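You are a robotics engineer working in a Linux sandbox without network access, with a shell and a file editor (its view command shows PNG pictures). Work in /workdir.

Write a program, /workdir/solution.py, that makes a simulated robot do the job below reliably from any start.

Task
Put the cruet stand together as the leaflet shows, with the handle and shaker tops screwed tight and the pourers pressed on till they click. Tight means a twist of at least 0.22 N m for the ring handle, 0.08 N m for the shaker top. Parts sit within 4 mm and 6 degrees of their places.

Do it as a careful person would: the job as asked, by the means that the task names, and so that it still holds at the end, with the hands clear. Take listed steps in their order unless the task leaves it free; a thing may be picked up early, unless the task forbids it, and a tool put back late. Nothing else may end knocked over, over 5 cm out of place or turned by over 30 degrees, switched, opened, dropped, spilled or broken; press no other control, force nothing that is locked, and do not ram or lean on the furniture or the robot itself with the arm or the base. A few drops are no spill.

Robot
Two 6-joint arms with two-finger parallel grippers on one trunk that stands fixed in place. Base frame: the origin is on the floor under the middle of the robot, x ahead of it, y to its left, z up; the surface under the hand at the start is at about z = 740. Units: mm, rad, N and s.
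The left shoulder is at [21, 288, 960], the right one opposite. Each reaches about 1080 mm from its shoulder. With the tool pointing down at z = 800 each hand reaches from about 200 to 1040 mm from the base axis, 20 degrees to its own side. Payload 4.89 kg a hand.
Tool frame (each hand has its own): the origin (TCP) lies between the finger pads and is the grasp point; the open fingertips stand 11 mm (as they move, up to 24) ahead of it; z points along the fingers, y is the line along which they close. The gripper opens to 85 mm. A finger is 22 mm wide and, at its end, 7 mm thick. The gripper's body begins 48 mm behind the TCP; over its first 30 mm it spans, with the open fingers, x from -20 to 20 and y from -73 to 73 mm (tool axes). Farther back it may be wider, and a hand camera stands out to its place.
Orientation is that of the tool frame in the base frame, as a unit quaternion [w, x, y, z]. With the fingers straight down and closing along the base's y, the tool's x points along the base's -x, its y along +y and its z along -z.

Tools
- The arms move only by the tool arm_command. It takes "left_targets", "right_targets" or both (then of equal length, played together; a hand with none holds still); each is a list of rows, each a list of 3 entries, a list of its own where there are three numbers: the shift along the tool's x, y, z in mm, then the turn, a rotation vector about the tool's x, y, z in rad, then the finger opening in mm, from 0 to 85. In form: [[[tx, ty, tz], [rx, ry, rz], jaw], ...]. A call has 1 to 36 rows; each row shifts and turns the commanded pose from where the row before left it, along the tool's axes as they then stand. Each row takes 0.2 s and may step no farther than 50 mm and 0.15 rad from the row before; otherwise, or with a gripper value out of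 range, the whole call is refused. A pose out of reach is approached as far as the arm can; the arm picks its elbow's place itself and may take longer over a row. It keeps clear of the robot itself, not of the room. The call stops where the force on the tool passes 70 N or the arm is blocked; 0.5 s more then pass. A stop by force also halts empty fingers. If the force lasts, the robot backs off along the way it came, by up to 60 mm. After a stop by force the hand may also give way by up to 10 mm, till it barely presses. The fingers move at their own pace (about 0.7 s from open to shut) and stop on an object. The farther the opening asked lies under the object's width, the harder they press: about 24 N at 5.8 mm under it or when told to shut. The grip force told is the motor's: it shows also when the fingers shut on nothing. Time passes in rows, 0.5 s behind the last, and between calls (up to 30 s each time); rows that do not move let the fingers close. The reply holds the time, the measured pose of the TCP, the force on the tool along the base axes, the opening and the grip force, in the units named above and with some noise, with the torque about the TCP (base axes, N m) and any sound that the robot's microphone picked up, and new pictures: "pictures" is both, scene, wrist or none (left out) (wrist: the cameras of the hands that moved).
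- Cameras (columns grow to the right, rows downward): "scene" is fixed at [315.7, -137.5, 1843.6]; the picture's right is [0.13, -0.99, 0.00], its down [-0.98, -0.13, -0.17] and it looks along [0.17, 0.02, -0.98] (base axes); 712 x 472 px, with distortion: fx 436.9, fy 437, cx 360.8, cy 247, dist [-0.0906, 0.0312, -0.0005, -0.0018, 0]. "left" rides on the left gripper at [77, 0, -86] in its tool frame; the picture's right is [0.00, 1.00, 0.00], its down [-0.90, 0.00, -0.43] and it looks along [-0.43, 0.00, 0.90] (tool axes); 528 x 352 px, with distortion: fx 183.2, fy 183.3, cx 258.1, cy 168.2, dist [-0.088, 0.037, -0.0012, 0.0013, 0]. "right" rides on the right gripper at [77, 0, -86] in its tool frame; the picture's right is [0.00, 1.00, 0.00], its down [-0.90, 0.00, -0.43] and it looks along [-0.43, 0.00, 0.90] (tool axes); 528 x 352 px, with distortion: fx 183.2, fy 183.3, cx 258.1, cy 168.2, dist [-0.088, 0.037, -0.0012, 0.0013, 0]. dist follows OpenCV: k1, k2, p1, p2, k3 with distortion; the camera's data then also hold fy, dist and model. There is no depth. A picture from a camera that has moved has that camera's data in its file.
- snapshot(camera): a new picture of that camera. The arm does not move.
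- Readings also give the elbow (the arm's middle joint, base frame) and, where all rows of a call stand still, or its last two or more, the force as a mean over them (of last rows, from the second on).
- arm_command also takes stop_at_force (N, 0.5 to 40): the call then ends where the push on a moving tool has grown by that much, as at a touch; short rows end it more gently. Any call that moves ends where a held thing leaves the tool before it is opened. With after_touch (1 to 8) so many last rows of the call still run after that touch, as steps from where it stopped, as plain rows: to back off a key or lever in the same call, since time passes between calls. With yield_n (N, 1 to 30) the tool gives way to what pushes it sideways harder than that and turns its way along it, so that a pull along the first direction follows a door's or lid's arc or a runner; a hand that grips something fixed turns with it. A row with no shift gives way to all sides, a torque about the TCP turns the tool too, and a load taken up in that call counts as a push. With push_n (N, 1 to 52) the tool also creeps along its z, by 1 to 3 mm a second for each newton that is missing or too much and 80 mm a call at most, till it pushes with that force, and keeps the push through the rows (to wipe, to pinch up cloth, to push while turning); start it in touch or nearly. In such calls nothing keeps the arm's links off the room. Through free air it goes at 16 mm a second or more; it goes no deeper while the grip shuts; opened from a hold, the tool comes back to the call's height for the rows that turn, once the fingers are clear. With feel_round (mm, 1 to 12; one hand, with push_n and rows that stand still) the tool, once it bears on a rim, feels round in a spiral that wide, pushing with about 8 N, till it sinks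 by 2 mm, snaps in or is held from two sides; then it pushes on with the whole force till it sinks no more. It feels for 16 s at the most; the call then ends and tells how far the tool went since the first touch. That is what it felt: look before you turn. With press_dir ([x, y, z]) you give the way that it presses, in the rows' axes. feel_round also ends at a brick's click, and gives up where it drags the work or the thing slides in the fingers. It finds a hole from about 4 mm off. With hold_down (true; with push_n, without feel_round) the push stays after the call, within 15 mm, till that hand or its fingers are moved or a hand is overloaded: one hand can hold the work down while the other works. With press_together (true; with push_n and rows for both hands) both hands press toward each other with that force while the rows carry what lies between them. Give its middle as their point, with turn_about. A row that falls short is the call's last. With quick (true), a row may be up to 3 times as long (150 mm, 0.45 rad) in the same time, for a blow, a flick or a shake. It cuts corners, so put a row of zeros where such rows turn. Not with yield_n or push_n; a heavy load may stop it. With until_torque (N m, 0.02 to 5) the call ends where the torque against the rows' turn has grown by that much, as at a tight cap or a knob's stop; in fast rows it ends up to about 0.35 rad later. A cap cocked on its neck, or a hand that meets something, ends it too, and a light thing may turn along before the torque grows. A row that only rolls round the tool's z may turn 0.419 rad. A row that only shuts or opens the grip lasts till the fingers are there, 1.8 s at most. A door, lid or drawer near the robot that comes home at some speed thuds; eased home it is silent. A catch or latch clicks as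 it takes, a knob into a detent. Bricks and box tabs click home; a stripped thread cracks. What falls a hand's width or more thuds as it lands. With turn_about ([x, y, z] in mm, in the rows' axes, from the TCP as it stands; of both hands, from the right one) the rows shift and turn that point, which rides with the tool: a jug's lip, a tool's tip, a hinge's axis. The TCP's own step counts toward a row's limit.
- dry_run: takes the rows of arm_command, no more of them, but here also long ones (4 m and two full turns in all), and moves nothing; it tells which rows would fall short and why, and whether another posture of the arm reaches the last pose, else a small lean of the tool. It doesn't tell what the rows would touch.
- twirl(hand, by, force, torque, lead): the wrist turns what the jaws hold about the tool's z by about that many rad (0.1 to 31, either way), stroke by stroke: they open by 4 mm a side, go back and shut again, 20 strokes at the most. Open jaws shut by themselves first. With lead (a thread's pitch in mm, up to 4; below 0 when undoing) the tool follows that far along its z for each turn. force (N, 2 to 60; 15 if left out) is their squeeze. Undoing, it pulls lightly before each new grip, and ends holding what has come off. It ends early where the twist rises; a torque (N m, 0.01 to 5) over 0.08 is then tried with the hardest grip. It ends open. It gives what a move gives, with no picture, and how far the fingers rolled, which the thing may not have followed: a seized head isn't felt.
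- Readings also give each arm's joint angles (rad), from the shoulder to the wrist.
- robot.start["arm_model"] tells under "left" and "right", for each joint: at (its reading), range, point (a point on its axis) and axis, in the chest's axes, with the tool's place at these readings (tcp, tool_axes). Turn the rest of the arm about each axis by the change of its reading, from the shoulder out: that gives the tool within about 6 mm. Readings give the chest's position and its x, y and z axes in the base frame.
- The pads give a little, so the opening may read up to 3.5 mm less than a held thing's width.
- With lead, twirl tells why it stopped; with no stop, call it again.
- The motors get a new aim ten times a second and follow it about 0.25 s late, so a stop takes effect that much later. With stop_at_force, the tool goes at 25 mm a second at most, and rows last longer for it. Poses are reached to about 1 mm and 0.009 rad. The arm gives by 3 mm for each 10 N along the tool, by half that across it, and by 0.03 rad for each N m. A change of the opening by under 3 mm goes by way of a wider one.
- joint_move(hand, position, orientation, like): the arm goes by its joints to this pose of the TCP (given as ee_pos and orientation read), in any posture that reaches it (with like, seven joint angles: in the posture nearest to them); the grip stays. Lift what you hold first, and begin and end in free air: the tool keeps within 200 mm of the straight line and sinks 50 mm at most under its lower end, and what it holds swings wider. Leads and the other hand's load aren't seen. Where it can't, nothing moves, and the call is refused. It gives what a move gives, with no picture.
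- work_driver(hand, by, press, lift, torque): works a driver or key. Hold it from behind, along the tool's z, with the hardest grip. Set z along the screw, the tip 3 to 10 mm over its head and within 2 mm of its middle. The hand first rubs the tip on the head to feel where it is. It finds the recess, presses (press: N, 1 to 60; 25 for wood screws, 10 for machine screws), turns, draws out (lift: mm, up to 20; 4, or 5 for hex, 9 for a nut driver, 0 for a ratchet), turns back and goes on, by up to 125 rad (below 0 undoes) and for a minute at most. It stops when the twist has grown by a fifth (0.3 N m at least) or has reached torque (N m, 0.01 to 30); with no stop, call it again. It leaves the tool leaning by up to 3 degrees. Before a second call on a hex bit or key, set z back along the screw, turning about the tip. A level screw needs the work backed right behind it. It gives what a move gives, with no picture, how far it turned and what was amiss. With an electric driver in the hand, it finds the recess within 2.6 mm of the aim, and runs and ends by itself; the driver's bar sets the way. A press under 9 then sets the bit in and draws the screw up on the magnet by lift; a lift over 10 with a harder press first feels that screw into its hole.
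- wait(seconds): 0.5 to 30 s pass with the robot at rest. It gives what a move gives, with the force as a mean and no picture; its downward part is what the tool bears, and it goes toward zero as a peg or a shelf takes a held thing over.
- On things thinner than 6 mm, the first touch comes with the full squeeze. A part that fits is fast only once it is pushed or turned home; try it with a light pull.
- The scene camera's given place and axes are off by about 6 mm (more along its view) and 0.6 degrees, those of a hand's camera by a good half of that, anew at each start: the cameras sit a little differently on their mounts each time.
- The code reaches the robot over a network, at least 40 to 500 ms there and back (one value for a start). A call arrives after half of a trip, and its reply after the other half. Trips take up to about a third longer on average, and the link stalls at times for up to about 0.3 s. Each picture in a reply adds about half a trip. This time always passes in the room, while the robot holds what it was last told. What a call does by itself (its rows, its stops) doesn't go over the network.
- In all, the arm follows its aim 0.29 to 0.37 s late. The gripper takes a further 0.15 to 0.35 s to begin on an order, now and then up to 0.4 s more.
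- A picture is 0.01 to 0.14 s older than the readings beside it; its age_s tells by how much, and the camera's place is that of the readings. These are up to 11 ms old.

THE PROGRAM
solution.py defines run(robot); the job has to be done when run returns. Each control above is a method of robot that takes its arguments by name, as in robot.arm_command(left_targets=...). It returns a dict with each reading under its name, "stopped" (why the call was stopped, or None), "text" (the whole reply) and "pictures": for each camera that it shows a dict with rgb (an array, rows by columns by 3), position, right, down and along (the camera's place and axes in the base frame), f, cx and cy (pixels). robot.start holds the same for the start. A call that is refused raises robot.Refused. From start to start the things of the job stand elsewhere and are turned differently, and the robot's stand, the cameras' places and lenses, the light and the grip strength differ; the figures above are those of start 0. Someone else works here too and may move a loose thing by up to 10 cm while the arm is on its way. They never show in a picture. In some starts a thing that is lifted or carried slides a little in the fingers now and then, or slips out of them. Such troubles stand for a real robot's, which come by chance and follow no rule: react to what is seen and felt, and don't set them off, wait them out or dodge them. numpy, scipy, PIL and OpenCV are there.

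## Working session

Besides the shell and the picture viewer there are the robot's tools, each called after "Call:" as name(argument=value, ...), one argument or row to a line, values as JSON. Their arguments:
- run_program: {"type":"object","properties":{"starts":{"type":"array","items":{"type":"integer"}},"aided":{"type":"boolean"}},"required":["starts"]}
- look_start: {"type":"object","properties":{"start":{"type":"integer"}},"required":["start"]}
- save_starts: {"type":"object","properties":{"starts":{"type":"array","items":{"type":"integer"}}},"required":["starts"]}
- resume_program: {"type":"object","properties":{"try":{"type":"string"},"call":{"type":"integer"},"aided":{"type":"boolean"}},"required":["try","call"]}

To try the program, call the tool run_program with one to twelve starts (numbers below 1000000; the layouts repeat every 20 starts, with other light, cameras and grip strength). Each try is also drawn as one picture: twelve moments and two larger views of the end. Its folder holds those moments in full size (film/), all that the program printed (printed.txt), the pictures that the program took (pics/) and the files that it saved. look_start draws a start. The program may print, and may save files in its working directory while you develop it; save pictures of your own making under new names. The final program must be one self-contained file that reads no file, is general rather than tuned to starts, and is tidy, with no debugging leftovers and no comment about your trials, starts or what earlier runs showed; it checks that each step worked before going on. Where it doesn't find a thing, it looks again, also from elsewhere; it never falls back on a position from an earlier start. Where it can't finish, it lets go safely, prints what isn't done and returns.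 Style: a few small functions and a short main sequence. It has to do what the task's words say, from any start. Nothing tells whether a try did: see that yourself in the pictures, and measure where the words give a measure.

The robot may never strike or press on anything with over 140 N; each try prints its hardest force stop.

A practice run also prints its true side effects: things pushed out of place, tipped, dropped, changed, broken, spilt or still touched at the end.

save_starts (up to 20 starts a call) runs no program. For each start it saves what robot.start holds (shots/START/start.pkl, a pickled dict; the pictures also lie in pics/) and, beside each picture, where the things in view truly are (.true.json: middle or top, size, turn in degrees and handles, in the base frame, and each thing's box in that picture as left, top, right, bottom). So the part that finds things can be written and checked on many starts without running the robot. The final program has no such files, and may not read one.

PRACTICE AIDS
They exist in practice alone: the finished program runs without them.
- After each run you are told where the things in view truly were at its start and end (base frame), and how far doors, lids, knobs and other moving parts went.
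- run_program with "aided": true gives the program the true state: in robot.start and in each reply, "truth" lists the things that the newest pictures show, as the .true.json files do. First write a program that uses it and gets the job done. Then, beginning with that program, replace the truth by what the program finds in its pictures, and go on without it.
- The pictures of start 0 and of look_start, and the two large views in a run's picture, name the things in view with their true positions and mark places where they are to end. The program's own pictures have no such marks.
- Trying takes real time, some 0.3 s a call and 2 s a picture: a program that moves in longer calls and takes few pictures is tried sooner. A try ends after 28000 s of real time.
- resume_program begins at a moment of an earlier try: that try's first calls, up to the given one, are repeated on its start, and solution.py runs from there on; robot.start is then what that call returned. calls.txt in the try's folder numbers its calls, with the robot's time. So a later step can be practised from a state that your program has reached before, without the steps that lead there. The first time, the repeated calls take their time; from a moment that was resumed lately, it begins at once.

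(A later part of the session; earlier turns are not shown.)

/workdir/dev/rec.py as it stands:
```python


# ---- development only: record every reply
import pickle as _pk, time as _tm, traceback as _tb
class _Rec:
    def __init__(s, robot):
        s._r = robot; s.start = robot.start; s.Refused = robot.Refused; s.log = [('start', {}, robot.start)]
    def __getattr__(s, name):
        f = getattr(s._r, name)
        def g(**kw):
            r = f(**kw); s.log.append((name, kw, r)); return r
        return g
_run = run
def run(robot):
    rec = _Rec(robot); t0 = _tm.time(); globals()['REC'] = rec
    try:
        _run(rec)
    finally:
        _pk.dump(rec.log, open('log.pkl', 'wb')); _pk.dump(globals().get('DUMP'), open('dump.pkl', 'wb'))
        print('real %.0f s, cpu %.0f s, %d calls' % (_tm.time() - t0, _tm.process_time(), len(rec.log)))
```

```bash
cd /workdir; cat src/50_plan.py src/60_hand.py
```

```text
# ----------------------------------------------------------------------------------------------- grips

@dataclass
class Grip:
    """A way to hold a part: the tool's pose in the part's frame, the width held, how much it is disliked,
    in how many even turns about the part's axis it can be had, and how much wider the fingers open to let go."""
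    T: np.ndarray
    width: float
    cost: float = 0.0
    spins: int = 24
    spare: float = 9.0

    @property
    def release(self):
        return self.width + self.spare

    @property
    def straight(self):
        return self.T[2, 2] < -0.999


def grip_at(frame, width, tilt, depth):
    """Holds the frame's origin this deep behind the fingertips, tilted about the line of closing."""
    return frame @ pose(axes=turn(Y * tilt * DEG) @ DOWN) @ pose(Z * (depth - tip_reach(width)))


def band_grips(width, top, heights, tilts=(0, 12, 25, 45, 60, 72), spins=24):
    """Grips across a round band that ends at a height, with the lowest corner of the fingers at given heights."""
    grips = []
    for (rank, height), tilt in product(enumerate(heights), sorted({s * t for t in tilts for s in (-1, 1)})):
        cos, sin = np.cos(tilt * DEG), max(abs(np.sin(tilt * DEG)), 1e-6)
        for depth in (8, 4)[:1 + (abs(tilt) > 30)]:
            middle = height + depth * cos + 11 * sin
            held = min(top, middle + min(27 / cos, 11 / sin)) - middle + min(depth / cos, 11 / sin)
            if held > 4:
                cost = abs(tilt) / 50 + 5 / held + 0.1 * rank + 0.2 * (depth < 8)
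                grips.append(Grip(grip_at(pose(Z * middle), width, tilt, depth), width, cost, spins))
    return grips


def side_grips(width, height, cost=0.0):
    """Grips for a part that lies or is upside down, which serve only to lay it elsewhere."""
    return [Grip(grip_at(pose(Z * height), width, side * tilt, depth), width, cost + 0.3 * (depth < 7))
            for tilt in (90, 110, 135, 150) for side in (-1, 1) for depth in (7, 3)]


def end_grips(shape):
    """Grips from end to end of a part that lies against something."""
    frame = pose(shape.middle, turn(X * np.pi / 2))
    return [Grip(grip_at(frame, shape.height, 0, depth), shape.height, 2.5 - depth / 5) for depth in (5, 0, -4)]


def gallery_grips():
    """One finger in the pot's ring and one in a cruet's, so that each bears on its ring with both edges."""
    grips = []
    for side, flip, tilt in product((-1, 1), (0, np.pi), (0, -6, 6, -12, 12, -16, 16)):
        along = unit(np.array([side * CRUET_X, BACK_Y - POT_Y, 0]))
        frame = pose([0, POT_Y, 6.5] + 36.3 * along, np.c_[np.cross(along, Z), along, Z]) @ spin(flip)
        grips.append(Grip(grip_at(frame, 34, tilt, 5.5 - abs(tilt) / 6.5), 34, abs(tilt) / 25, 1))
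    return grips


def foot_grips(*ways):
    """Grips across the foot of a handle that lies on its ring, each given by its tilt, height and depth."""
    across = spin(np.pi / 2)
    return [Grip(grip_at(pose(Z * height) @ across, 24, side * tilt, depth - less), 24, 1.5 + less / 4, 2, 32)
            for tilt, height, depth in ways for side in (-1, 1) for less in (0, 3)]


GRIPS = {
    COASTER: band_grips(53, 9, [1.4, 3.2], (0, 8)), GALLERY: gallery_grips(), STEM: band_grips(18, 85, [62, 35]),
    HANDLE: band_grips(24, 11, [1.2], (0, 12, 25), 2) + foot_grips((50, 0, 4), (60, 1.5, 5), (70, 2.5, 6.5))
    + [Grip(grip_at(pose(Z * 34), 6, tilt, 11), 6, 2.5 + abs(tilt) / 50, 2) for tilt in (0, -25, 25)],
    POT: band_grips(42, 54, [39, 15]), LINER: band_grips(33, 64, [52, 22]),
    LID: band_grips(14, 28, [18], (0, 12)) + band_grips(42, 12, [1.2], (12, 25, 45, 60, 72)),
    SHAKER: band_grips(34, 62, [42, 22]), TOP: band_grips(35, 11, [1.2]), CRUET: band_grips(46, 60, [42, 32]),
    POURER: band_grips(27, 14, [1.2])}
SIDE_GRIPS = {
    STEM: side_grips(18, 42), HANDLE: foot_grips((88, 3, 8.5), (103, 3, 7.5), (120, 2, 5), (135, 4, 3)),
    POT: side_grips(42, 20) + end_grips(POT), LINER: side_grips(33, 25) + end_grips(LINER), LID: side_grips(42, 5),
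    SHAKER: side_grips(34, 25) + end_grips(SHAKER), TOP: side_grips(35, 5), POURER: side_grips(27, 7),
    CRUET: side_grips(46, 35) + side_grips(46, 14, 0.6)}

# The headings at which parts are lowered onto the stand. The handle is tight four turns and 23 degrees after it
# meets its thread, and its ring is then to be in line with the base.
ANY_HEADING = np.arange(24) * np.pi / 12
HEADINGS = {GALLERY: [0.0], HANDLE: [23 * DEG, 203 * DEG]}


def least_gaps(things, balls):
    """For each thing, its least gap to any of the balls, up to 20."""
    points, radii = np.asfortranarray(balls[:, :3]), balls[:, 3].copy()
    low, high = (points - radii[:, None]).min(0) - 20, (points + radii[:, None]).max(0) + 20
    return np.array([(clearance([thing], points, radii + 20) - radii).min() for thing in things
                     if (thing.bounds[0] < high).all() and (thing.bounds[1] > low).all()] + [20])


def placed_balls(T, opening, sign, rise=0.0):
    """The balls of hand and arm as the hand goes straight up from a pose, or None where that is out of reach."""
    arm = [arm_balls(shifted(T, Z * z), sign) for z in (0, rise)]
    if arm[0] is None or arm[1] is None:
        return None
    balls = np.vstack(hand_balls(round(opening)))
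    balls = np.c_[apply(T, balls[:, :3]), balls[:, 3] + 2 * (balls[:, 3] > 6)]
    return np.vstack([balls + [0, 0, z, 0] for z in np.arange(0, rise + 60 if rise else 1, 14)] + arm)


def risk(T, opening, sign, things, rise=0.0):
    """How near hand and arm come to the things: infinite where they would touch one or do not reach."""
    balls = placed_balls(T, opening, sign, rise)
    if balls is None or (balls[:, 2] - balls[:, 3]).min() < TABLE:
        return np.inf
    gaps = least_gaps(things, balls)
    return np.inf if gaps.min() < 0.3 else np.exp(-gaps / 4).sum()


def rise_clear(part, T, hold):
    """How far a hand must go up from holding a part at a pose for its fingertips to be over the part."""
    return apply(T, part.shape.points)[:, 2].max() - apply(T @ hold, 24 * Z)[2] + 20


@dataclass
class Plan:
    """Which hand takes a part, how, how far open, and in what attitude and at what heading it sets it down."""
    hand: object
    grip: Grip
    hold: np.ndarray
    opening: float
    attitude: np.ndarray
    twist: float = 0.0


def strain(T, sign):
    """A dislike for poses at the end of the arm's reach or of the wrist's roll."""
    return (length((apply(T, -242 * Z) - shoulder(sign))[:2]) / 900) ** 4 + 0.02 * roll_of(T, sign) ** 2


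def grounded(T, grip, sign, things):
    """Whether the closed fingers would bear on the table, a board or the base."""
    ground = [thing for thing in things if thing.colour in ("wood", "slate", "marble")]
    return risk(T, grip.width, sign, ground) == np.inf


def best_pick(part, grip, sign, things):
    """The cost, the hold and the opening of the safest way to take a part with a grip."""
    options = [(np.inf, None, None)]
    level = np.arctan2(part.T[2, 1], part.T[2, 0]) if grip.spins > 2 else 0.0
    for angle in level + np.linspace(0, 2 * np.pi, grip.spins, endpoint=False):
        hold = spin(angle) @ grip.T
        T = part.T @ hold
        if T[2, 2] < -0.45 and not grounded(T, grip, sign, things):
            for opening in (min(85, grip.width + 16), grip.width + 9):
                cost = risk(T, opening, sign, things + [part], rise_clear(part, part.T, hold))
                options.append((cost + strain(T, sign), hold, opening))
                if cost < 1.5:
                    break
    return min(options, key=lambda option: option[0])


def laid(part, hold, lean):
    """The pose over a spot in which a held part touches the table at a lean, with the fingers level."""
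    about = hold[:3, 1] if abs(hold[2, 1]) < 0.5 else hold[:3, 0]
    axes = min((turn(about * side * lean) for side in (-1, 1)), key=lambda axes: axes[2] @ hold[:3, 2])
    return pose([*-(axes @ part.shape.middle)[:2], -(part.shape.points @ axes[2]).min()], axes)


def best_twist(plan, seat, things, drop, twists=ANY_HEADING):
    """The cost and the heading of the safest way to lower a part by some way to a seat."""
    options = [(np.inf, 0.0)]
    for twist in twists:
        T, sign = seat @ spin(twist) @ plan.attitude @ plan.hold, plan.hand.sign
        if not grounded(T, plan.grip, sign, things):
            options.append((risk(T, plan.grip.release, sign, things, drop) + strain(T, sign), twist))
    return min(options)


def plan_move(part, seat, hands, things, drop, grips, lean=0.0, twists=ANY_HEADING):
    """The best plan to put a part on a seat at a lean, with one of the grips and at one of the headings, or None."""
    best, least = None, np.inf
    for grip, hand in product(sorted(grips, key=lambda grip: grip.cost), hands):
        cost = grip.cost + hand.shyness + 0.3 * sum((old.hand is hand) + (old.grip is grip) for old in part.tried)
        if cost + 0.8 < least:
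            picking, hold, opening = best_pick(part, grip, hand.sign, things)
            if cost + picking + 0.3 < least:
                plan = Plan(hand, grip, hold, opening, laid(part, hold, lean) if lean else np.eye(4))
                placing, plan.twist = best_twist(plan, seat, things, drop, twists)
                if cost + picking + placing < least:
                    best, least = plan, cost + picking + placing
    return best


# ----------------------------------------------------------------------------------------------- moving

CRUISE = 165
STILL = [0.0, 0.0, 0.0]


class Hand:
    """One arm with its gripper and camera."""

    def __init__(self, robot, side):
        self.robot, self.side, self.sign = robot, side, 1 if side == "left" else -1
        self.jaw, self.gain, self.shyness, self.heard = 85.0, 1.0, 0.0, ""
        self.part = self.plan = None
        self.take(robot.start)
        camera = robot.start["pictures"][side]
        self.mount = inverse(self.T) @ pose(camera["position"], np.c_[camera["right"], camera["down"], camera["along"]])

    def take(self, reply):
        w, *xyz = reply[self.side + "_orientation"]
        self.T = pose(reply[self.side + "_ee_pos"], Rotation.from_quat([*xyz, w]).as_matrix())
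        self.opening, self.moment = reply[self.side + "_opening"], np.array(reply[self.side + "_moment"])
        self.force = np.array(reply.get(self.side + "_mean force", reply[self.side + "_force"]))
        self.picture = reply["pictures"].get(self.side)
        self.heard += "".join(line for line in reply["text"].splitlines() if "heard" in line)

    @property
    def roll(self):
        return roll_of(self.T, self.sign)

    def holds(self):
        return self.part is not None and abs(self.opening - self.plan.grip.width) < 5

    def send(self, rows, **options):
        """Plays rows of (shift, turn). Gives True where a limit that was asked for ended them."""
        for first in range(0, len(rows), 36):
            targets = [[list(shift), list(roll), self.jaw] for shift, roll in rows[first:first + 36]]
            reply = self.robot.arm_command(**{self.side + "_targets": targets}, **options)
            self.take(reply)
            why = reply["stopped"]
            if why and ("asked" in why or "feel_round" in options and "limit" not in why and self.holds()):
                return True
            if why and ("left the tool" not in why or self.part):
                raise Trouble(f"the {self.side} hand was stopped: {why}")
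        return False

    def pause(self, rows=1, **options):
        return self.send([(STILL, STILL)] * rows, **options)

    def set_jaw(self, opening):
        self.jaw = float(opening)
        self.pause(2)

    def move(self, *goals, step=40, **options):
        poses = [self.T]
        for goal in goals:
            poses += path(poses[-1], goal, self.sign, step) + [goal] * (len(goals) > 1)
        steps = [inverse(a) @ b for a, b in zip(poses, poses[1:])]
        return self.send([(D[:3, 3], turn_vector(D[:3, :3])) for D in steps], **options)

    def settle(self, goal, within=0.8):
        """Takes out what the arm missed a pose by. It overshoots small steps, so they are made short."""
        for _ in range(3):
            miss = inverse(self.T) @ goal
            shift, roll = miss[:3, 3], turn_vector(miss[:3, :3])
            if length(shift) > 15:
                raise Trouble(f"the {self.side} hand does not reach its place")
            if length(shift * [1, 1, 0.7]) < within and length(roll) < within / 60:
                return
            self.send([(shift - unit(shift) * min(0.6, length(shift) / 3), roll * 0.5 * (length(roll) > 0.008))])

    def twist(self, angle, step, **options):
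        count = int(abs(angle) / step) + 1
        return self.send([(STILL, Z * angle / count)] * count, **options)

    def view(self):
        self.pause(pictures="wrist")
        return View(self.picture, self.T, self.opening, self.mount, self.gain)

    def balls(self, T):
        """The balls of hand, arm and load at a pose, or None where it is out of reach."""
        balls = placed_balls(T, self.opening, self.sign)
        if balls is None or self.part is None:
            return balls
        load = apply(T @ inverse(self.plan.hold), self.part.shape.points[::4])
        return np.vstack([balls, np.c_[load, np.full(len(load), 2)]])

    def lifted(self, T, height):
        """The pose over T with hand and load at a height, drawn toward the shoulder where it is out of reach."""
        low = np.vstack(hand_balls(round(self.opening)))[:, :3]
        if self.part:
            low = np.vstack([low, apply(inverse(self.plan.hold), self.part.shape.points)])
        T = shifted(T, Z * max(0, TABLE + height - apply(T, low)[:, 2].min()))
        inward = unit((shoulder(self.sign) - T[:3, 3]) * [1, 1, 0])
        for back in range(0, 150, 15):
            if arm_balls(shifted(T, inward * back), self.sign) is not None:
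                return shifted(T, inward * back)
        return T

    def way_clear(self, A, B, things, margin):
        if length((A - B)[:2, 3]) < 3 and angle_between(A, B) < 0.03:
            return True
        balls = [self.balls(T) for T in path(A, B, self.sign, 25)]
        return all(b is not None for b in balls) and least_gaps(things, np.vstack(balls)).min() > margin

    def travel(self, goal, things, within=1.5):
        """Goes up, across and down to a pose, as low as is safe."""
        for height, detour in product(range(CRUISE, 400, 35), (False, True)):
            a, b = self.lifted(self.T, height), self.lifted(goal, height)
            via = [self.lifted(aimed([560, (a[1, 3] + b[1, 3]) / 2, a[2, 3]], -Z, 0, self.sign), height)] * detour
            corners = [self.T, a, *via, b, goal]
            margins = [0] + [8] * (1 + detour) + [0]
            if all(self.way_clear(A, B, things, m) for A, B, m in zip(corners, corners[1:], margins)):
                self.move(*corners[1:])
                return self.settle(goal, within)
        raise Trouble(f"there is no free way for the {self.side} hand")
```

```bash
cd /workdir; cat src/70_room.py
```

```text
# --------------------------------------------------------------------------------------------- the room

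@dataclass(eq=False)
class Part(Thing):
    """A part with its place in the stand, the height at which it first meets the stand when lowered,
    what guides it there, and how far it has then still to be screwed down."""
    place: tuple = (0, 0, 0)
    entry: float = 0.0
    guide: str = None
    thread: float = 0.0
    seated: bool = False
    tight: bool = False
    tried: tuple = ()
    laid: int = 0

    @property
    def done(self):
        return self.seated and (self.tight or not self.thread)

    def miss(self, off):
        """How far an offset from its place counts; a part may stand high on its thread till it is tight."""
        return length(off - Z * np.clip(off[2], 0, self.thread * (not self.tight)))


def leaflet_parts():
    """The parts in the order of the leaflet's steps."""
    def part(name, shape, colour, *rest):
        return Part(name, shape, colour, None, (), *rest)

    return [
        part("left coaster", COASTER, "cork", (-CRUET_X, BACK_Y, DECK), 23),
        part("right coaster", COASTER, "cork", (CRUET_X, BACK_Y, DECK), 23),
        part("gallery", GALLERY, "steel", (0, 0, SHELF), 153),
        part("stem", STEM, "walnut", (0, BACK_Y, 58), 153),
        part("ring handle", HANDLE, "steel", (0, BACK_Y, 143), 153, None, 4),
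        part("pot", POT, "yellow", (0, POT_Y, DECK), 56, "gallery"),
        part("liner", LINER, "blue", (0, POT_Y, 25), 74, "pot"),
        part("lid", LID, "yellow", (0, POT_Y, 81), 89, "liner"),
        part("salt shaker", SHAKER, "white", (-SHAKER_X, SHAKER_Y, DECK), 56, "gallery"),
        part("pepper shaker", SHAKER, "black", (SHAKER_X, SHAKER_Y, DECK), 56, "gallery"),
        part("salt top", TOP, "steel", (-SHAKER_X, SHAKER_Y, 82), 90, "salt shaker", 5),
        part("pepper top", TOP, "steel", (SHAKER_X, SHAKER_Y, 82), 90, "pepper shaker", 5),
        part("green cruet", CRUET, "green", (-CRUET_X, BACK_Y, 29), 56, "gallery"),
        part("red cruet", CRUET, "red", (CRUET_X, BACK_Y, 29), 56, "gallery"),
        part("green pourer", POURER, "green", (-CRUET_X, BACK_Y, 121), 131, "green cruet"),
        part("red pourer", POURER, "red", (CRUET_X, BACK_Y, 121), 131, "red cruet")]


# First looks of each hand: x, distance from the middle toward its own side, turn outward and pitch in degrees.
SURVEY = [(460, 400, 0, -10), (460, 130, 0, -10), (620, 130, 20, -10), (620, 400, 0, -10), (780, 380, 40, 5),
          (780, 200, 0, 5), (740, 130, 70, 20), (740, 20, -40, 10), (720, 60, 0, 40)]
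# Large and boldly coloured things are looked for first, so that their edges do not mislead later.
SEARCH_ORDER = [BASE, BOARD, GALLERY, CRUET, POT, LINER, SHAKER, LID, POURER, STEM, HANDLE, TOP, COASTER]
GONE, STILL_THERE, FOUND, SURE = 0.25, 0.4, 0.55, 0.8


class Room:
    """The hands, and what is known of the things."""

    def __init__(self, robot):
        self.hands = [Hand(robot, side) for side in ("left", "right")]
        self.base, self.boards = Thing("base", BASE, "marble"), [Thing("board", BOARD, "slate") for _ in range(2)]
        self.parts = {part.name: part for part in leaflet_parts()}
        self.leaflet, self.walls = Thing("leaflet", LEAFLET), []
        self.area = np.array([[250.0, -570], [1000, 620]])
        self.active = self.measured_by = None

    def things(self, *but):
        but += tuple(hand.part for hand in self.hands)
        return [thing for thing in (self.leaflet, *self.boards, self.base, *self.parts.values())
                if thing.T is not None and thing not in but]

    def obstacles(self, *but):
        return self.walls + self.things(*but)

    def loose(self, *but):
        return [thing for thing in self.things(*but) if isinstance(thing, Part) and not thing.seated]

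    def seat(self, part):
        """Where a part is to end, centred on what guides it."""
        T, guide = self.base.T @ pose(part.place), self.parts.get(part.guide)
        if guide and guide.seated:
            T[:2, 3] = apply(guide.T, np.subtract(part.place, guide.place))[:2]
        return T

    def in_place(self, part):
        return bool(part.miss((part.T - self.seat(part))[:3, 3]) < 3 and lean_of(part.T) < 0.06)

    def exposed(self):
        """The seated parts that nothing holds, so that a falling thing may knock them out of place."""
        return [part for part in self.parts.values() if part.seated
                and (part.shape is LID or part.shape is COASTER and not self.parts["gallery"].seated)]

    def load(self, *things):
        """The seated parts, where the base is among the things."""
        return [part for part in self.parts.values() if part.seated and self.base in things]

    def put(self, thing, T):
        for part in self.load(thing):
            part.T = T @ inverse(thing.T) @ part.T
        thing.T = T

    def park(self, hand):
        y = np.clip(self.area[1, 1] - 230, 380, 520) if hand.sign > 0 else -480
        hand.travel(pose([420, y, 1090], DOWN), self.obstacles(), 10)

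    def use(self, hand):
        """Gets the other hand out of the way."""
        if self.active not in (None, hand):
            self.park(self.active)
        self.active = hand
        for each in self.hands:
            each.shyness = 0.2 * (each is not hand)

    def nearest_hand(self, point):
        return min(self.hands, key=lambda hand: length(point - shoulder(hand.sign)) + 300 * hand.shyness)

    def look(self, hand, point, roll, height=80, target=None):
        """A view of a point from as near as is safe, with about a given roll of the wrist."""
        self.use(hand)
        inward, options = unit((shoulder(hand.sign) - point) * [1, 1, 0]), []
        for up, back, more in product(range(0, 240, 30), range(0, 200, 45), (0, -0.5, 0.5, -1, 1)):
            T = aimed(point + Z * (height + up) + inward * back, -Z, roll + more, hand.sign)
            x, y, z = apply(inverse(T), point) - hand.mount[:3, 3]
            if -0.1 * z < -x < z and abs(y) < z:
                sight = np.linspace(point, apply(T, hand.mount[:3, 3]), 50)
                hidden = target is not None and clearance(self.things(target), sight, 1.0).min() < 0
                options.append((up + 0.8 * back + 50 * abs(more) + 120 * hidden, T))
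        for _, T in sorted(options, key=lambda option: option[0]):
            balls = [hand.balls(T), placed_balls(T, 85, hand.sign), placed_balls(T, 25, hand.sign)]
            if balls[0] is not None and all(least_gaps(self.obstacles(), b).min() > gap
                                            for b, gap in zip(balls, (14 if hand.part else 4, 14, 2))):
                hand.travel(T, self.obstacles(), 10)
                hand.jaw = hand.jaw if hand.part else 85.0
                return hand.view()
        raise Trouble("there is no place to look from")

    def look_at_ends(self, hand, part):
        """Slanting views of the two ends of a part that lies."""
        views = []
        for along in np.outer([1, -1], unit(part.T[:3, 2] * (X + Y))):
            point = part.middle + along * (part.shape.height / 2 + 35)
            facing = pose(point, np.c_[along, np.cross(along, Z), -Z])
            with suppress(Trouble):
                views.append(self.look(hand, point, roll_of(facing, hand.sign)))
        return views

    def first_looks(self, hand):
        """Flies a hand over its half of the table and calibrates its camera; gives the views and feature points."""
        self.use(hand)
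        views = []
        for x, out, yaw, pitch in SURVEY:
            axes = turn(-Z * hand.sign * yaw * DEG) @ turn(-Y * pitch * DEG) @ DOWN
            hand.move(pose([x, 60 + hand.sign * out, 965], axes))
            views.append(hand.view())
        hand.move(pose([620, 60 + hand.sign * 150, 1010], DOWN))
        hand.mount, points = calibrate(views, hand.mount)
        hand.gain = colour_gain([View(view.picture, view.tool, view.opening, hand.mount) for view in views])
        return [View(view.picture, view.tool, view.opening, hand.mount, hand.gain) for view in views], points

    def survey(self):
        """Finds the table, the walls beside and behind it, the leaflet and all the things."""
        for hand in self.hands:
            hand.move(pose([420, hand.sign * 400, 1090], DOWN))
        self.walls = [Thing("trunk", Shape(Slab((380, 380, 1600), 150)), T=np.eye(4))]
        views, points = zip(*map(self.first_looks, self.hands))
        self.map_out(sum(views, []), np.vstack(points))
        if self.missing():
            self.find(self.missing(), sum(views, []) + self.look_all_over(), self.area)
        if self.base.T is None:
            raise Trouble("the base is not to be seen")

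    def map_out(self, views, points):
        self.leaflet.T, self.area = find_leaflet(views, points), find_table(views)
        middle, size = self.area.mean(0), self.area[1] - self.area[0]
        self.walls += [Thing("table", Shape(Slab((*size + 10, 40))), "wood", pose([*middle, TABLE - 40])),
                       Thing("wall", Shape(Slab((2000, 200, 2000))), T=pose([800, self.area[1, 1] + 108, 0])),
                       Thing("wall", Shape(Slab((200, 2000, 2000))), T=pose([self.area[1, 0] + 108, 0, 0]))]
        self.find(self.missing(), views, self.area)

    def missing(self):
        return [thing for thing in (self.base, *self.boards, *self.parts.values()) if thing.T is None]

    def look_all_over(self):
        low, high = self.area[0] + 170, self.area[1] - 170
        views = []
        for row, y in enumerate(np.linspace(high[1], low[1], 4)):
            for x, roll in zip(np.linspace(low[0], high[0], 3)[::(-1) ** row], (1.2, 0, -1.2)):
                point = np.array([x, y, TABLE])
                with suppress(Trouble):
                    views.append(self.look(self.nearest_hand(point), point, roll, 230))
        return views

    def find(self, wanted, views, area, levels=(TABLE,)):
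        """Searches the views for the wanted things; True where all were found. Others keep the pose they had.
        A handle and a top look much alike, so one that is in doubt waits till the rest have been placed."""
        area = np.clip(area, self.area[0] + 18, self.area[1] - 18)
        fields, lost = {view: view.field for view in views}, sorted(wanted, key=lambda t: SEARCH_ORDER.index(t.shape))
        explain(fields, self.things(*lost, *self.load(*lost)))
        queue = [(thing, SURE if thing.shape in (HANDLE, TOP) and thing is not lost[-1] else FOUND) for thing in lost]
        for thing, least in queue:
            worth, T, others = 0.0, None, self.things(*lost, *self.load(*lost))
            for level in levels:
                if worth < SURE:
                    found = search(laden(thing, self.load(thing)), views, others, fields, area, level)
                    worth, T = found if found[0] > worth else (worth, T)
            if worth > least:
                self.put(thing, self.rested(thing, T, nearest_views(views, apply(T, thing.shape.middle), 5)))
                lost.remove(thing)
                explain(fields, [thing, *self.load(thing)])
            elif least > FOUND:
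                queue.append((thing, FOUND))
        return not lost

    def find_again(self, thing):
        """Looks for a thing round the place where it last was, and then all over the table.
        A part that is nowhere else may stand in its place, where it is harder to make out."""
        if thing.T is not None:
            point = np.array([*thing.middle[:2], TABLE])
            hand = self.active if self.active.part else self.nearest_hand(point)
            views = [self.look(hand, point, roll, 200) for roll in (-2.1, 0, 2.1)]
            if self.review(views, point, 350, thing):
                return
        if not (self.review(self.look_all_over(), np.array([*self.area.mean(0), TABLE]), 900, thing)
                or isinstance(thing, Part) and self.look_in_place(thing)):
            raise Trouble(f"the {thing.name} is not to be found")

    def review(self, views, point, radius, wanted=None):
        """Checks the things round a point and searches for those that have moved; True where the wanted is found."""
        lost, before = [wanted] * (wanted is not None), wanted and wanted.T
        for thing in [self.base, *self.loose()]:
            near = nearest_views(views, thing.middle, 3)
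            if thing is not wanted and near and length(thing.middle - point) < radius:
                worth, count = merit(thing, thing.T, near, self.things(thing))
                if count > 50 and worth < STILL_THERE and not self.confirm(thing, near) and worth < GONE:
                    lost.append(thing)
        if self.base in lost:
            self.measured_by = None
        if lost:
            levels = TABLE + np.unique([0, DECK, SHELF, wanted.place[2]] if isinstance(wanted, Part) else [0])
            self.find(lost, views, point[:2] + np.array([[-1], [1]]) * (radius + 110), levels)
        return wanted is not None and wanted.T is not before

    def rested(self, thing, T, views):
        """Puts a fitted pose the right way round, straight where it nearly is, and on what lies just under it."""
        T = right_way_round(thing, T, views, self.things(thing))
        if thing.shape in (GALLERY, COASTER):
            flat = laid_flat(thing.shape, T, [board for board in self.boards if board.T is not None])
            if length(apply(flat, thing.shape.points) - apply(T, thing.shape.points)).mean() < 3.5:
                return flat
        if thing.shape is GALLERY:
            return T
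        if lean_of(T) < 0.11:
            T = fit(thing.shape, upright(T, thing.shape.middle), views, self.things(thing), (2, 2, 2, 0, 0, 0.02),
                    (1.3, 1, 0.7))
        elif thing.shape is HANDLE and lean_of(T) > 1:
            T = T @ spin(np.arctan(-T[2, 0] / T[2, 1]))
            T = fit(HANDLE, T, views, self.things(thing), (3, 3, 3, 0.03, 0.1, 0.01), frame=T)
        ground = [other for other in self.obstacles(thing)
                  if other.colour == "wood" or other.shape is BOARD is not thing.shape]
        gap = clearance(ground, apply(T, thing.shape.points)).min()
        return shifted(T, -Z * gap) if gap < 4.5 else T

    def confirm(self, thing, views):
        """Fits a thing to fresh views; False where they, or the last of them, do not show it near its pose."""
        others = self.things(thing)
        slack = (4, 4, 0.5, 0, 0, 0.05) if thing is self.base else (4, 4, 3, 0.1, 0.1, 0.05)
        T = fit(thing.shape, thing.T, views, others, slack)
        latest, count = merit(thing, T, views[-1:], others)
        if merit(thing, T, views, others)[0] < STILL_THERE or count > 40 and latest < STILL_THERE / 2:
            return False
        self.put(thing, self.rested(thing, T, views))
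        return True

    def make_sure(self, part, views):
        """Confirms a part in close views, searching them afresh where they leave a doubt.
        Where they do not show it, gives False and looks for it elsewhere."""
        if self.confirm(part, views) and merit(part, part.T, views, self.things(part))[0] > SURE:
            return True
        self.find([part], views, part.middle[:2] + np.array([[-45], [45]]))
        if self.confirm(part, views):
            return True
        print(f"The {part.name} is not where it was seen; looking for it.")
        part.refuted += (part.middle,)
        self.find_again(part)
        return False

    def measure_stand(self, hand, fresh=()):
        """Measures the stand and the seated parts from two sides; gives the fresh parts that are not in place."""
        for _ in range(3):
            views = [self.look(hand, apply(self.base.T, DECK * Z), roll, 140)
                     for roll in sorted((-1.5, 1.5), key=lambda roll: abs(roll - hand.roll))]
            if self.confirm(self.base, views):
                break
            self.find_again(self.base)
        else:
            raise Trouble("the base is not to be seen")
        self.measured_by = hand
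        guides = [part.guide for part in self.parts.values() if not part.seated]
        watched = [part for part in self.parts.values() if part in fresh or part.seated and part.name in guides]
        doubted = [part for part in watched if not self.seen_in_place(part, views) and part in fresh]
        return [part for part in doubted if not self.look_in_place(part)]

    def look_in_place(self, part):
        """Whether close looks from three sides show a part in its place."""
        point = apply(self.seat(part), part.shape.middle)
        return self.seen_in_place(part, [self.look(self.active, point, roll) for roll in (-2, 0, 2)])

    def seen_in_place(self, part, views):
        """Whether the views show a part in its place rather than near it or not at all; notes its play."""
        def worth(T):
            return merit(part, T, views, others)[0] - 0.04 * part.miss(T[:3, 3] - seat)

        others, seat = self.things(part), self.seat(part)[:3, 3]
        base = fit(BASE, self.base.T, views, self.things(self.base), (0, 0, 3, 0, 0, 0), (1.3, 1))
        seat[2] += base[2, 3] - self.base.T[2, 3]
        T = standing(self.base.T, seat)
        if part.shape is HANDLE:
            T = max((T @ spin(angle) for angle in np.arange(18) * np.pi / 18), key=worth)
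        slack = (3, 3, 3, 0, 0, 0.05 if part.shape is HANDLE else 0.01)
        T = max(T, *(fit(part.shape, T, views, others, slack, r) for r in ((1.3, 1), (4, 3, 2, 1.3, 1))), key=worth)
        if part.miss(T[:3, 3] - seat) > 4 or worth(T) < (0.8 * STILL_THERE if part.shape is SHAKER else FOUND):
            return False
        play = (T[:3, 3] - seat) * (X + Y)
        part.T = pose(self.seat(part)[:3, 3] + play * np.interp(length(play), [1.2, 3], [0.8, 0]), T[:3, :3])
        return True

    def free_spots(self, part):
        """Flat, free places to stand a part on, the handiest first and well apart."""
        grid = floor_grid(self.area[0] + 110, self.area[1] - 110, 20, TABLE).reshape(-1, 3)
        t, radius = np.arange(16) * np.pi / 8, max(part.shape.girth, part.shape.height / 2)
        rim = grid[:, None] + np.c_[np.cos(t), np.sin(t), 0 * t] * (radius + 12) + 4 * Z
        on = clearance([board for board in self.boards if board.T is not None], rim) < 0
        grid[on.all(1), 2] += MAT
        others = [thing for thing in self.things(part) if thing.shape is not BOARD]
        room = clearance(others, grid + 10 * Z, 200.0) - radius
        cost = 0.3 * length(grid - part.middle) + length(grid - [560, self.base.T[1, 3], TABLE]) \
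            - 4 * np.minimum(room, 90)
        cost[(on.any(1) & ~on.all(1)) | (room < 30)] = np.inf
        while np.isfinite(cost.min()):
            spot = grid[cost.argmin()]
            cost[length(grid - spot) < 110] = np.inf
            yield pose(spot)
```

```bash
cd /workdir; cat src/80_job.py
```

```text
# --------------------------------------------------------------------------------- picking and placing

ROCKING = 0.55


def pick_up(room, part, plan):
    """Looks at a part from two sides and lifts it; False where it no longer lies as planned."""
    hand, planned = plan.hand, part.T @ plan.hold
    roll, rise = roll_of(planned, hand.sign), rise_clear(part, part.T, plan.hold)
    views = room.look_at_ends(hand, part) if 1 < lean_of(part.T) < 2.5 else []
    views.append(room.look(hand, part.middle, roll - np.copysign(1.5, roll), 80, part))
    hand.set_jaw(plan.opening)
    hand.travel(shifted(planned, Z * rise), room.obstacles(), 3)
    views.append(hand.view())
    if not room.make_sure(part, views):
        return False
    room.review(views, part.middle, 200)
    T = part.T @ plan.hold
    if length((T - planned)[:3, 3]) > 12 or angle_between(T, planned) > 0.25 \
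            or risk(T, plan.opening, hand.sign, room.obstacles(), rise) == np.inf:
        return False
    part.tried += (plan,)
    hand.settle(shifted(T, Z * rise), 1.2)
    if hand.move(T, step=4, stop_at_force=8):
        raise Trouble(f"the fingers met something on their way to the {part.name}")
    hand.settle(T, 1)
    hand.set_jaw(0)
    if abs(hand.opening - plan.grip.width) > 4:
        raise Trouble(f"the fingers closed to {hand.opening:.0f} mm on the {part.name}")
    miss = inverse(T) @ hand.T
    plan.hold = plan.hold @ pose(miss[:3, 3] * (X + Z), turn(turn_vector(miss[:3, :3]) * Y))
    hand.part, hand.plan = part, plan
    hand.move(shifted(hand.T, Z * rise), step=12)
    return True


def check_hold(hand, views):
    """Notes where the views agree that the held part has slid along its axis or swung between the fingers."""
    part, plan, believed = hand.part, hand.plan, inverse(hand.plan.hold)
    if not hand.holds():
        raise Trouble(f"the {part.name} has left the fingers")
    views = [View(view.picture, np.eye(4), view.opening, hand.mount, hand.gain) for view in views]
    pads = pose(Z * 14, np.c_[np.cross(Y, believed[:3, 2]), Y, believed[:3, 2]])
    T = fit(part.shape, believed, views, (), (0.15, 0.3, 4, 0.002, 0.05, 0.002), (5, 3, 2, 1.3, 1), pads)
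    gains = [merit(part, T, [view], ())[0] - merit(part, believed, [view], ())[0] for view in views]
    slid = length((apply(plan.hold @ T, part.shape.points) - part.shape.points) * [1, 1, 0.65]).mean()
    if slid > 2 and min(gains) > 0.12 and np.mean(gains) > 0.24:
        print(f"The {part.name} has slid in the fingers.")
        plan.hold = inverse(T)


def tool_at(hand, seat, height=0.0):
    """The pose of the tool when its part is at a height over a seat."""
    return seat @ pose(Z * height) @ spin(hand.plan.twist) @ hand.plan.attitude @ hand.plan.hold


def lower(hand, seat):
    """Lowers the held part by feel to its seat or its thread, feeling round where it lands on a rim."""
    part, up, high = hand.part, seat[:3, 2], np.inf
    goal, near = tool_at(hand, seat, part.thread), np.clip((part.entry - part.place[2]) / 3, 2, 5)
    for attempt in range(7):
        hand.move(shifted(goal, -4 * up), step=1.5, stop_at_force=10 if attempt else 6)
        before, high = high, (hand.T - goal)[:3, 3] @ up
        if high > 2 and before - high < 1:
            if high < near:
                return
            hand.pause(2, push_n=8, feel_round=4, press_dir=list(-up @ hand.T[:3, :3]))
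            high = (hand.T - goal)[:3, 3] @ up
            goal = shifted(hand.T, -high * up)
        if high < 2:
            return
    raise Trouble(f"the {part.name} does not go down to its place")


def let_go(hand, seat):
    """Opens the fingers and lifts them off the part."""
    part, plan = hand.part, hand.plan
    part.T, hand.part = standing(hand.T @ inverse(plan.attitude @ plan.hold), seat[:3, 3]) @ plan.attitude, None
    hand.set_jaw(plan.grip.release)
    hand.move(shifted(hand.T, Z * rise_clear(part, part.T, plan.hold)), step=12)


def set_down(room, hand, spot):
    hand.travel(tool_at(hand, spot, 90), room.obstacles(), 10)
    views = [hand.view()]
    hand.move(tool_at(hand, spot, 25), step=12)
    check_hold(hand, views + [hand.view()])
    hand.move(tool_at(hand, spot, 15))
    hand.move(tool_at(hand, spot, -6), step=1.5, stop_at_force=4)
    part = hand.part
    let_go(hand, spot)
    part.T, part.tried = part.T if lean_of(part.T) > 1 else standing(part.T, spot[:3, 3]), ()


def set_aside(room, part):
    """Stands a part on a free spot, or lets a squat one rock upright there, or else lays it there, on another
    spot each time. False where no hand can get at it."""
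    leans = [0.0]
    if lean_of(part.T) > 1 and part.shape in SIDE_GRIPS:
        leans += [ROCKING] * (part.shape in (LID, TOP, POURER))
        leans += [lean_of(part.T) if 1.2 < lean_of(part.T) < 2.5 else np.pi / 2]
    for lean, spot in product(leans, islice(room.free_spots(part), part.laid % 4, part.laid % 4 + 4)):
        grips = GRIPS[part.shape] + (SIDE_GRIPS[part.shape] if lean else [])
        plan = plan_move(part, spot, room.hands, room.obstacles(part), 40, grips, lean)
        if plan:
            print(f"{'Laying' if lean > ROCKING else 'Standing'} the {part.name} on a free spot.")
            if pick_up(room, part, plan):
                set_down(room, plan.hand, spot)
                part.laid += lean > ROCKING
            return True
    return False


def resting_on(room, part):
    """A loose part that leans on a part or lies over it, if there is one."""
    above = (part.points[::3] + Z * np.arange(6, 100, 6)[:, None, None]).reshape(-1, 3)
    for other in room.loose(part):
        leans = 0.15 < lean_of(other.T) < 1.2 and other.middle[2] > part.middle[2] - 5 \
            and other.shape.height > 2 * other.shape.girth and clearance([other], part.points).min() < 3
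        if leans or clearance([other], above).min() < -1:
            return other
    return None


def make_way(room, part):
    """Takes a close look at a part that no hand can get at, and sets a neighbour of it aside."""
    hand, before = room.nearest_hand(part.middle), part.T
    seen = room.make_sure(part, [room.look(hand, part.middle, roll, 80, part) for roll in (-1, 1)])
    if seen and length((part.T - before)[:3, 3]) < 5 and abs(lean_of(part.T) - lean_of(before)) < 0.15:
        gaps = {other: clearance([other], part.points).min() for other in room.loose(part)}
        if not any(set_aside(room, other) for other in sorted(gaps, key=gaps.get) if gaps[other] < 45):
            raise Trouble(f"no hand can get at the {part.name}")


def put_in(room, part, plan):
    """Carries the held part over its place, makes sure of the stand and the hold, and lowers it."""
    hand, entry = plan.hand, part.entry - part.place[2]
    if part.shape is TOP:
        first, last = free_rolls(room, hand, part, plan.hold, plan.grip.release)
        plan.twist += roll_of(tool_at(hand, room.seat(part)), hand.sign) - first
    for _ in range(2):
        hand.travel(hand.lifted(tool_at(hand, room.seat(part), entry + 40), CRUISE), room.obstacles(), 4)
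        views = [hand.view()]
        if merit(room.base, room.base.T, views, room.things(room.base))[0] > STILL_THERE:
            break
        room.measure_stand(hand)
    seat = room.seat(part)
    hand.travel(tool_at(hand, seat, entry + 25), room.obstacles(), 4)
    check_hold(hand, views + [hand.view()])
    if hand.move(tool_at(hand, seat, entry + 5), step=4, stop_at_force=8):
        raise Trouble(f"the {part.name} met something over its place")
    hand.settle(tool_at(hand, seat, entry + 5))
    hand.heard = ""
    lower(hand, seat)
    if part.shape is TOP:
        hand.twist(last - hand.roll, 0.14, push_n=5)
    if part.shape is POURER:
        press_pourer(hand)
    let_go(hand, seat)


# ------------------------------------------------------------------------------------------ fastening

def free_rolls(room, hand, part, hold, opening):
    """The longest range of the wrist's roll, up to half a turn, over which the hand is free at a part's place."""
    T, things = room.seat(part) @ hold, room.obstacles(part, room.parts.get(part.guide))
    best, first = (0.0, 0.0), None
    for roll in np.arange(-2.6, 2.61, 0.1):
        balls = placed_balls(rolled(T, roll, hand.sign), opening, hand.sign, 10)
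        if balls is None or least_gaps(things, balls).min() < 2.5:
            first = None
            continue
        first = roll if first is None else first
        if min(roll - first, np.pi) > best[1] - best[0]:
            best = (first, min(roll, first + np.pi))
    if best[1] - best[0] < 0.6:
        raise Trouble(f"there is no room to turn the {part.name}")
    return best


def reach_round(room, hand, T, opening):
    """Opens the fingers and takes them to a pose round a part on the stand."""
    if length((T - hand.T)[:3, 3]) > 10:
        hand.travel(shifted(T, Z * 40), room.obstacles())
        hand.set_jaw(opening)
        if hand.move(T, step=4, stop_at_force=8):
            raise Trouble("the fingers met something on their way down")
    else:
        hand.set_jaw(opening)
        hand.twist(roll_of(T, hand.sign) - hand.roll, 0.3)
    hand.settle(T, 1)


def close_on(hand, width, jaw=0):
    hand.set_jaw(jaw)
    if abs(hand.opening - max(width, jaw)) > 4.5:
        raise Trouble(f"the fingers closed to {hand.opening:.0f} mm instead of {width}")


def twist_reaches(hand, torque):
    """Turns on in small steps; True once the twist has stayed over a torque."""
    felt = [0.0, 0.0]
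    while hand.roll < 2.75 and len(felt) < 22:
        hand.twist(0.035, 1)
        felt.append(hand.moment[2])
        if np.mean(felt[-3:]) > torque or min(felt[-2:]) > torque + 0.04:
            return True
        if len(felt) > 7 and np.mean(felt[-5:]) < 0.05:
            break
    return False


def screw_handle(room, hand, part):
    """Turns the ring between the fingers like a key, half a turn at a time, and grips it to make it tight."""
    flat = grip_at(pose(Z * 30), 6, 0, 6)
    for stroke in range(16):
        T = part.T @ flat
        reach_round(room, hand, rolled(T, (roll_of(T, hand.sign) + 2.2) % np.pi - 2.2, hand.sign), 58)
        close_on(hand, 6, 8 if stroke else 0)
        tight = hand.twist(2.0 - hand.roll, 0.14, until_torque=0.12, **({} if stroke else {"push_n": 4}))
        if tight:
            hand.set_jaw(0)
            tight = twist_reaches(hand, 0.29)
        part.T = standing(hand.T @ inverse(flat), part.T[:3, 3])
        if tight:
            hand.set_jaw(30)
            return hand.move(shifted(hand.T, Z * 50), step=12)
    raise Trouble("the ring handle does not get tight")


def screw_top(room, hand, part):
    """Runs a top down its thread. The shaker then turns along, so the last turn is made pressing it on the base."""
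    around = grip_at(pose(Z * 9), 35, 0, 4.5)
    first, last = free_rolls(room, hand, part, around, 44)
    for _ in range(int(11 / (last - first)) + 1):
        reach_round(room, hand, rolled(room.seat(part) @ around, first, hand.sign), 44)
        close_on(hand, 35)
        hand.twist(last - hand.roll, 0.14, push_n=7)
    hand.set_jaw(44)
    for _ in range(4):
        if press_and_turn(room, hand, part, 0.1):
            return
    raise Trouble(f"the {part.name} does not get tight")


def press_and_turn(room, hand, part, torque):
    """Presses the fingertips on a top's dome and turns; True once the twist has stayed over a torque."""
    dome = grip_at(pose(Z * 13), 22, 0, 0)
    T, felt = room.seat(part) @ dome, []
    first, last = free_rolls(room, hand, part, dome, 26)
    hand.move(shifted(hand.T, Z * (T[2, 3] + 12 - hand.T[2, 3])), step=12)
    hand.jaw = 22.0
    over = rolled(shifted(T, Z * 12), first, hand.sign)
    hand.move(over)
    hand.settle(over)
    hand.move(over @ pose(Z * 16), step=0.8, stop_at_force=4)
    for push in (15, 25, 25, 32) + (37,) * 8:
        back = (np.r_[(T - hand.T)[:2, 3], 0] @ hand.T[:3, :3], swing(hand.T[:3, 2], T[:3, 2]) @ hand.T[:3, :3])
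        hand.send([back] + [(STILL, Z * min(0.045, (last - first) / 50) * (push > 20))] * 5, push_n=push)
        felt += [hand.moment[2]] * (push > 30)
        tight = len(felt) > 3 and np.mean(felt[-5:]) > torque
        if tight or hand.opening > 28 or hand.roll > last - 0.22:
            break
    hand.move(shifted(hand.T, Z * 15), step=4)
    hand.move(shifted(hand.T, Z * 20))
    return tight


def press_pourer(hand):
    """Pushes the held pourer till it clicks."""
    for push in (6, 10, 14):
        if "snap" in hand.heard or "click" in hand.heard:
            return
        hand.pause(5, push_n=push, press_dir=list(-Z @ hand.T[:3, :3]))
    if "snap" not in hand.heard and "click" not in hand.heard:
        raise Trouble(f"the {hand.part.name} does not click")


# ---------------------------------------------------------------------------------------------- the job

def plan_step(room, part):
    """The plan that takes a part straight to its place, or None after something was moved to make that possible."""
    if part.T is None:
        room.find_again(part)
    blocker = resting_on(room, part)
    if blocker and set_aside(room, blocker):
        return None
    if lean_of(part.T) < 0.18 or part.shape is HANDLE:
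        grips = [grip for grip in GRIPS[part.shape] if grip.straight or part.shape is not TOP]
        plan = plan_move(part, room.seat(part), room.hands, room.obstacles(part), part.entry - part.place[2] + 15,
                         grips, twists=HEADINGS.get(part.shape, ANY_HEADING))
        if plan:
            return plan
    if not set_aside(room, part):
        make_way(room, part)
    return None


def locate(room, part):
    """Finds a part that has gone astray; it may have come to rest in its place."""
    part.seated = False
    room.find_again(part)
    part.seated = room.in_place(part) and (part.tight or part.shape is not POURER)
    part.tight &= part.seated


def verify(room, parts):
    """Measures the stand and looks for those of the parts that are not seen in their places."""
    for part in room.measure_stand(room.active, parts):
        print(f"The {part.name} is not seen in its place; looking for it.")
        locate(room, part)


def bring(room, part):
    """One attempt to bring a part to its place."""
    plan = plan_step(room, part)
    if plan and room.measured_by is not plan.hand:
        room.measure_stand(plan.hand)
    if plan and pick_up(room, part, plan):
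        put_in(room, part, plan)
        part.seated, part.tight = True, part.shape is POURER
        verify(room, [part])


def fasten(room, part):
    hand = room.nearest_hand(part.middle)
    if room.measured_by is not hand:
        room.measure_stand(hand)
    (screw_handle if part.shape is HANDLE else screw_top)(room, hand, part)
    part.tight = True
    if room.measure_stand(hand, [part]):
        part.tight = False
        raise Trouble(f"the {part.name} is tight but not down in its place")


def free_hand(room):
    """Sets down what the hand holds, or opens it and lifts it; gives the part that it has lost, if any."""
    hand = room.active
    hand.pause()
    if hand.holds():
        hand.move(shifted(hand.T, Z * 20), step=5)
        for spot in islice(room.free_spots(hand.part), 12):
            cost, hand.plan.twist = best_twist(hand.plan, spot, room.obstacles(), 40)
            if cost < np.inf:
                return set_down(room, hand, spot)
        raise Trouble(f"there is no place to set the {hand.part.name} down")
    lost, hand.part = hand.part, None
    if lost:
        lost.T = pose([*hand.T[:2, 3], TABLE])
    hand.set_jaw(min(85, hand.opening + 9))
    hand.move(shifted(hand.T, Z * 30), step=8)
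    return lost


def recover(room, part):
    """Frees the hand after trouble, finds the part again and checks the stand."""
    lost, room.measured_by = free_hand(room), None
    if lost or not part.seated:
        locate(room, lost or part)
    verify(room, room.exposed() + [part] * part.seated)


def to_do(room):
    return [part for part in room.parts.values() if not part.done]


def assemble(room):
    """Works on the first part that is not done, and tries again after trouble."""
    attempts, troubled = Counter(), None
    while to_do(room):
        part = to_do(room)[0]
        attempts[part] += 1
        if attempts[part] > 24:
            raise Trouble(f"the {part.name} could not be put in place")
        try:
            if troubled:
                recover(room, troubled)
                troubled = None
            else:
                (fasten if part.seated else bring)(room, part)
        except (Trouble, ValueError) as trouble:
            print(f"Trouble: {trouble}.")
            troubled = troubled or part
            attempts[part, str(trouble)] += 1
            if attempts[part, str(trouble)] > 3:
                raise
        if part.done:
            print(f"The {part.name} is in place.")


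def run(robot):
    room = Room(robot)
    try:
        room.survey()
        assemble(room)
    except Exception as trouble:
        print(f"Giving up: {trouble}. Not done:", ", ".join(part.name for part in to_do(room)))
        with suppress(Trouble, robot.Refused):
            free_hand(room)
    with suppress(Trouble):
        room.park(room.active)
```

```bash
cd /workdir; cat mk.sh; cat src/*.py > solution.py; python3 -m py_compile solution.py && echo ok; python3 -m pyflakes solution.py 2>&1 | head; grep -n "open(\|pickle\|truth" solution.py; cp solution.py tmp/solution_029.py; df -h /workdir | tail -1; du -sh runs
```

```text
#!/bin/bash
# mk.sh file...: solution.py from the sources plus dev files
cat src/*.py "$@" dev/rec.py > solution.py; python3 -m py_compile solution.py
ok
python3.13: No module named pyflakes
/dev/vda        252G  2.5G   79G   3% /
993M	runs
```

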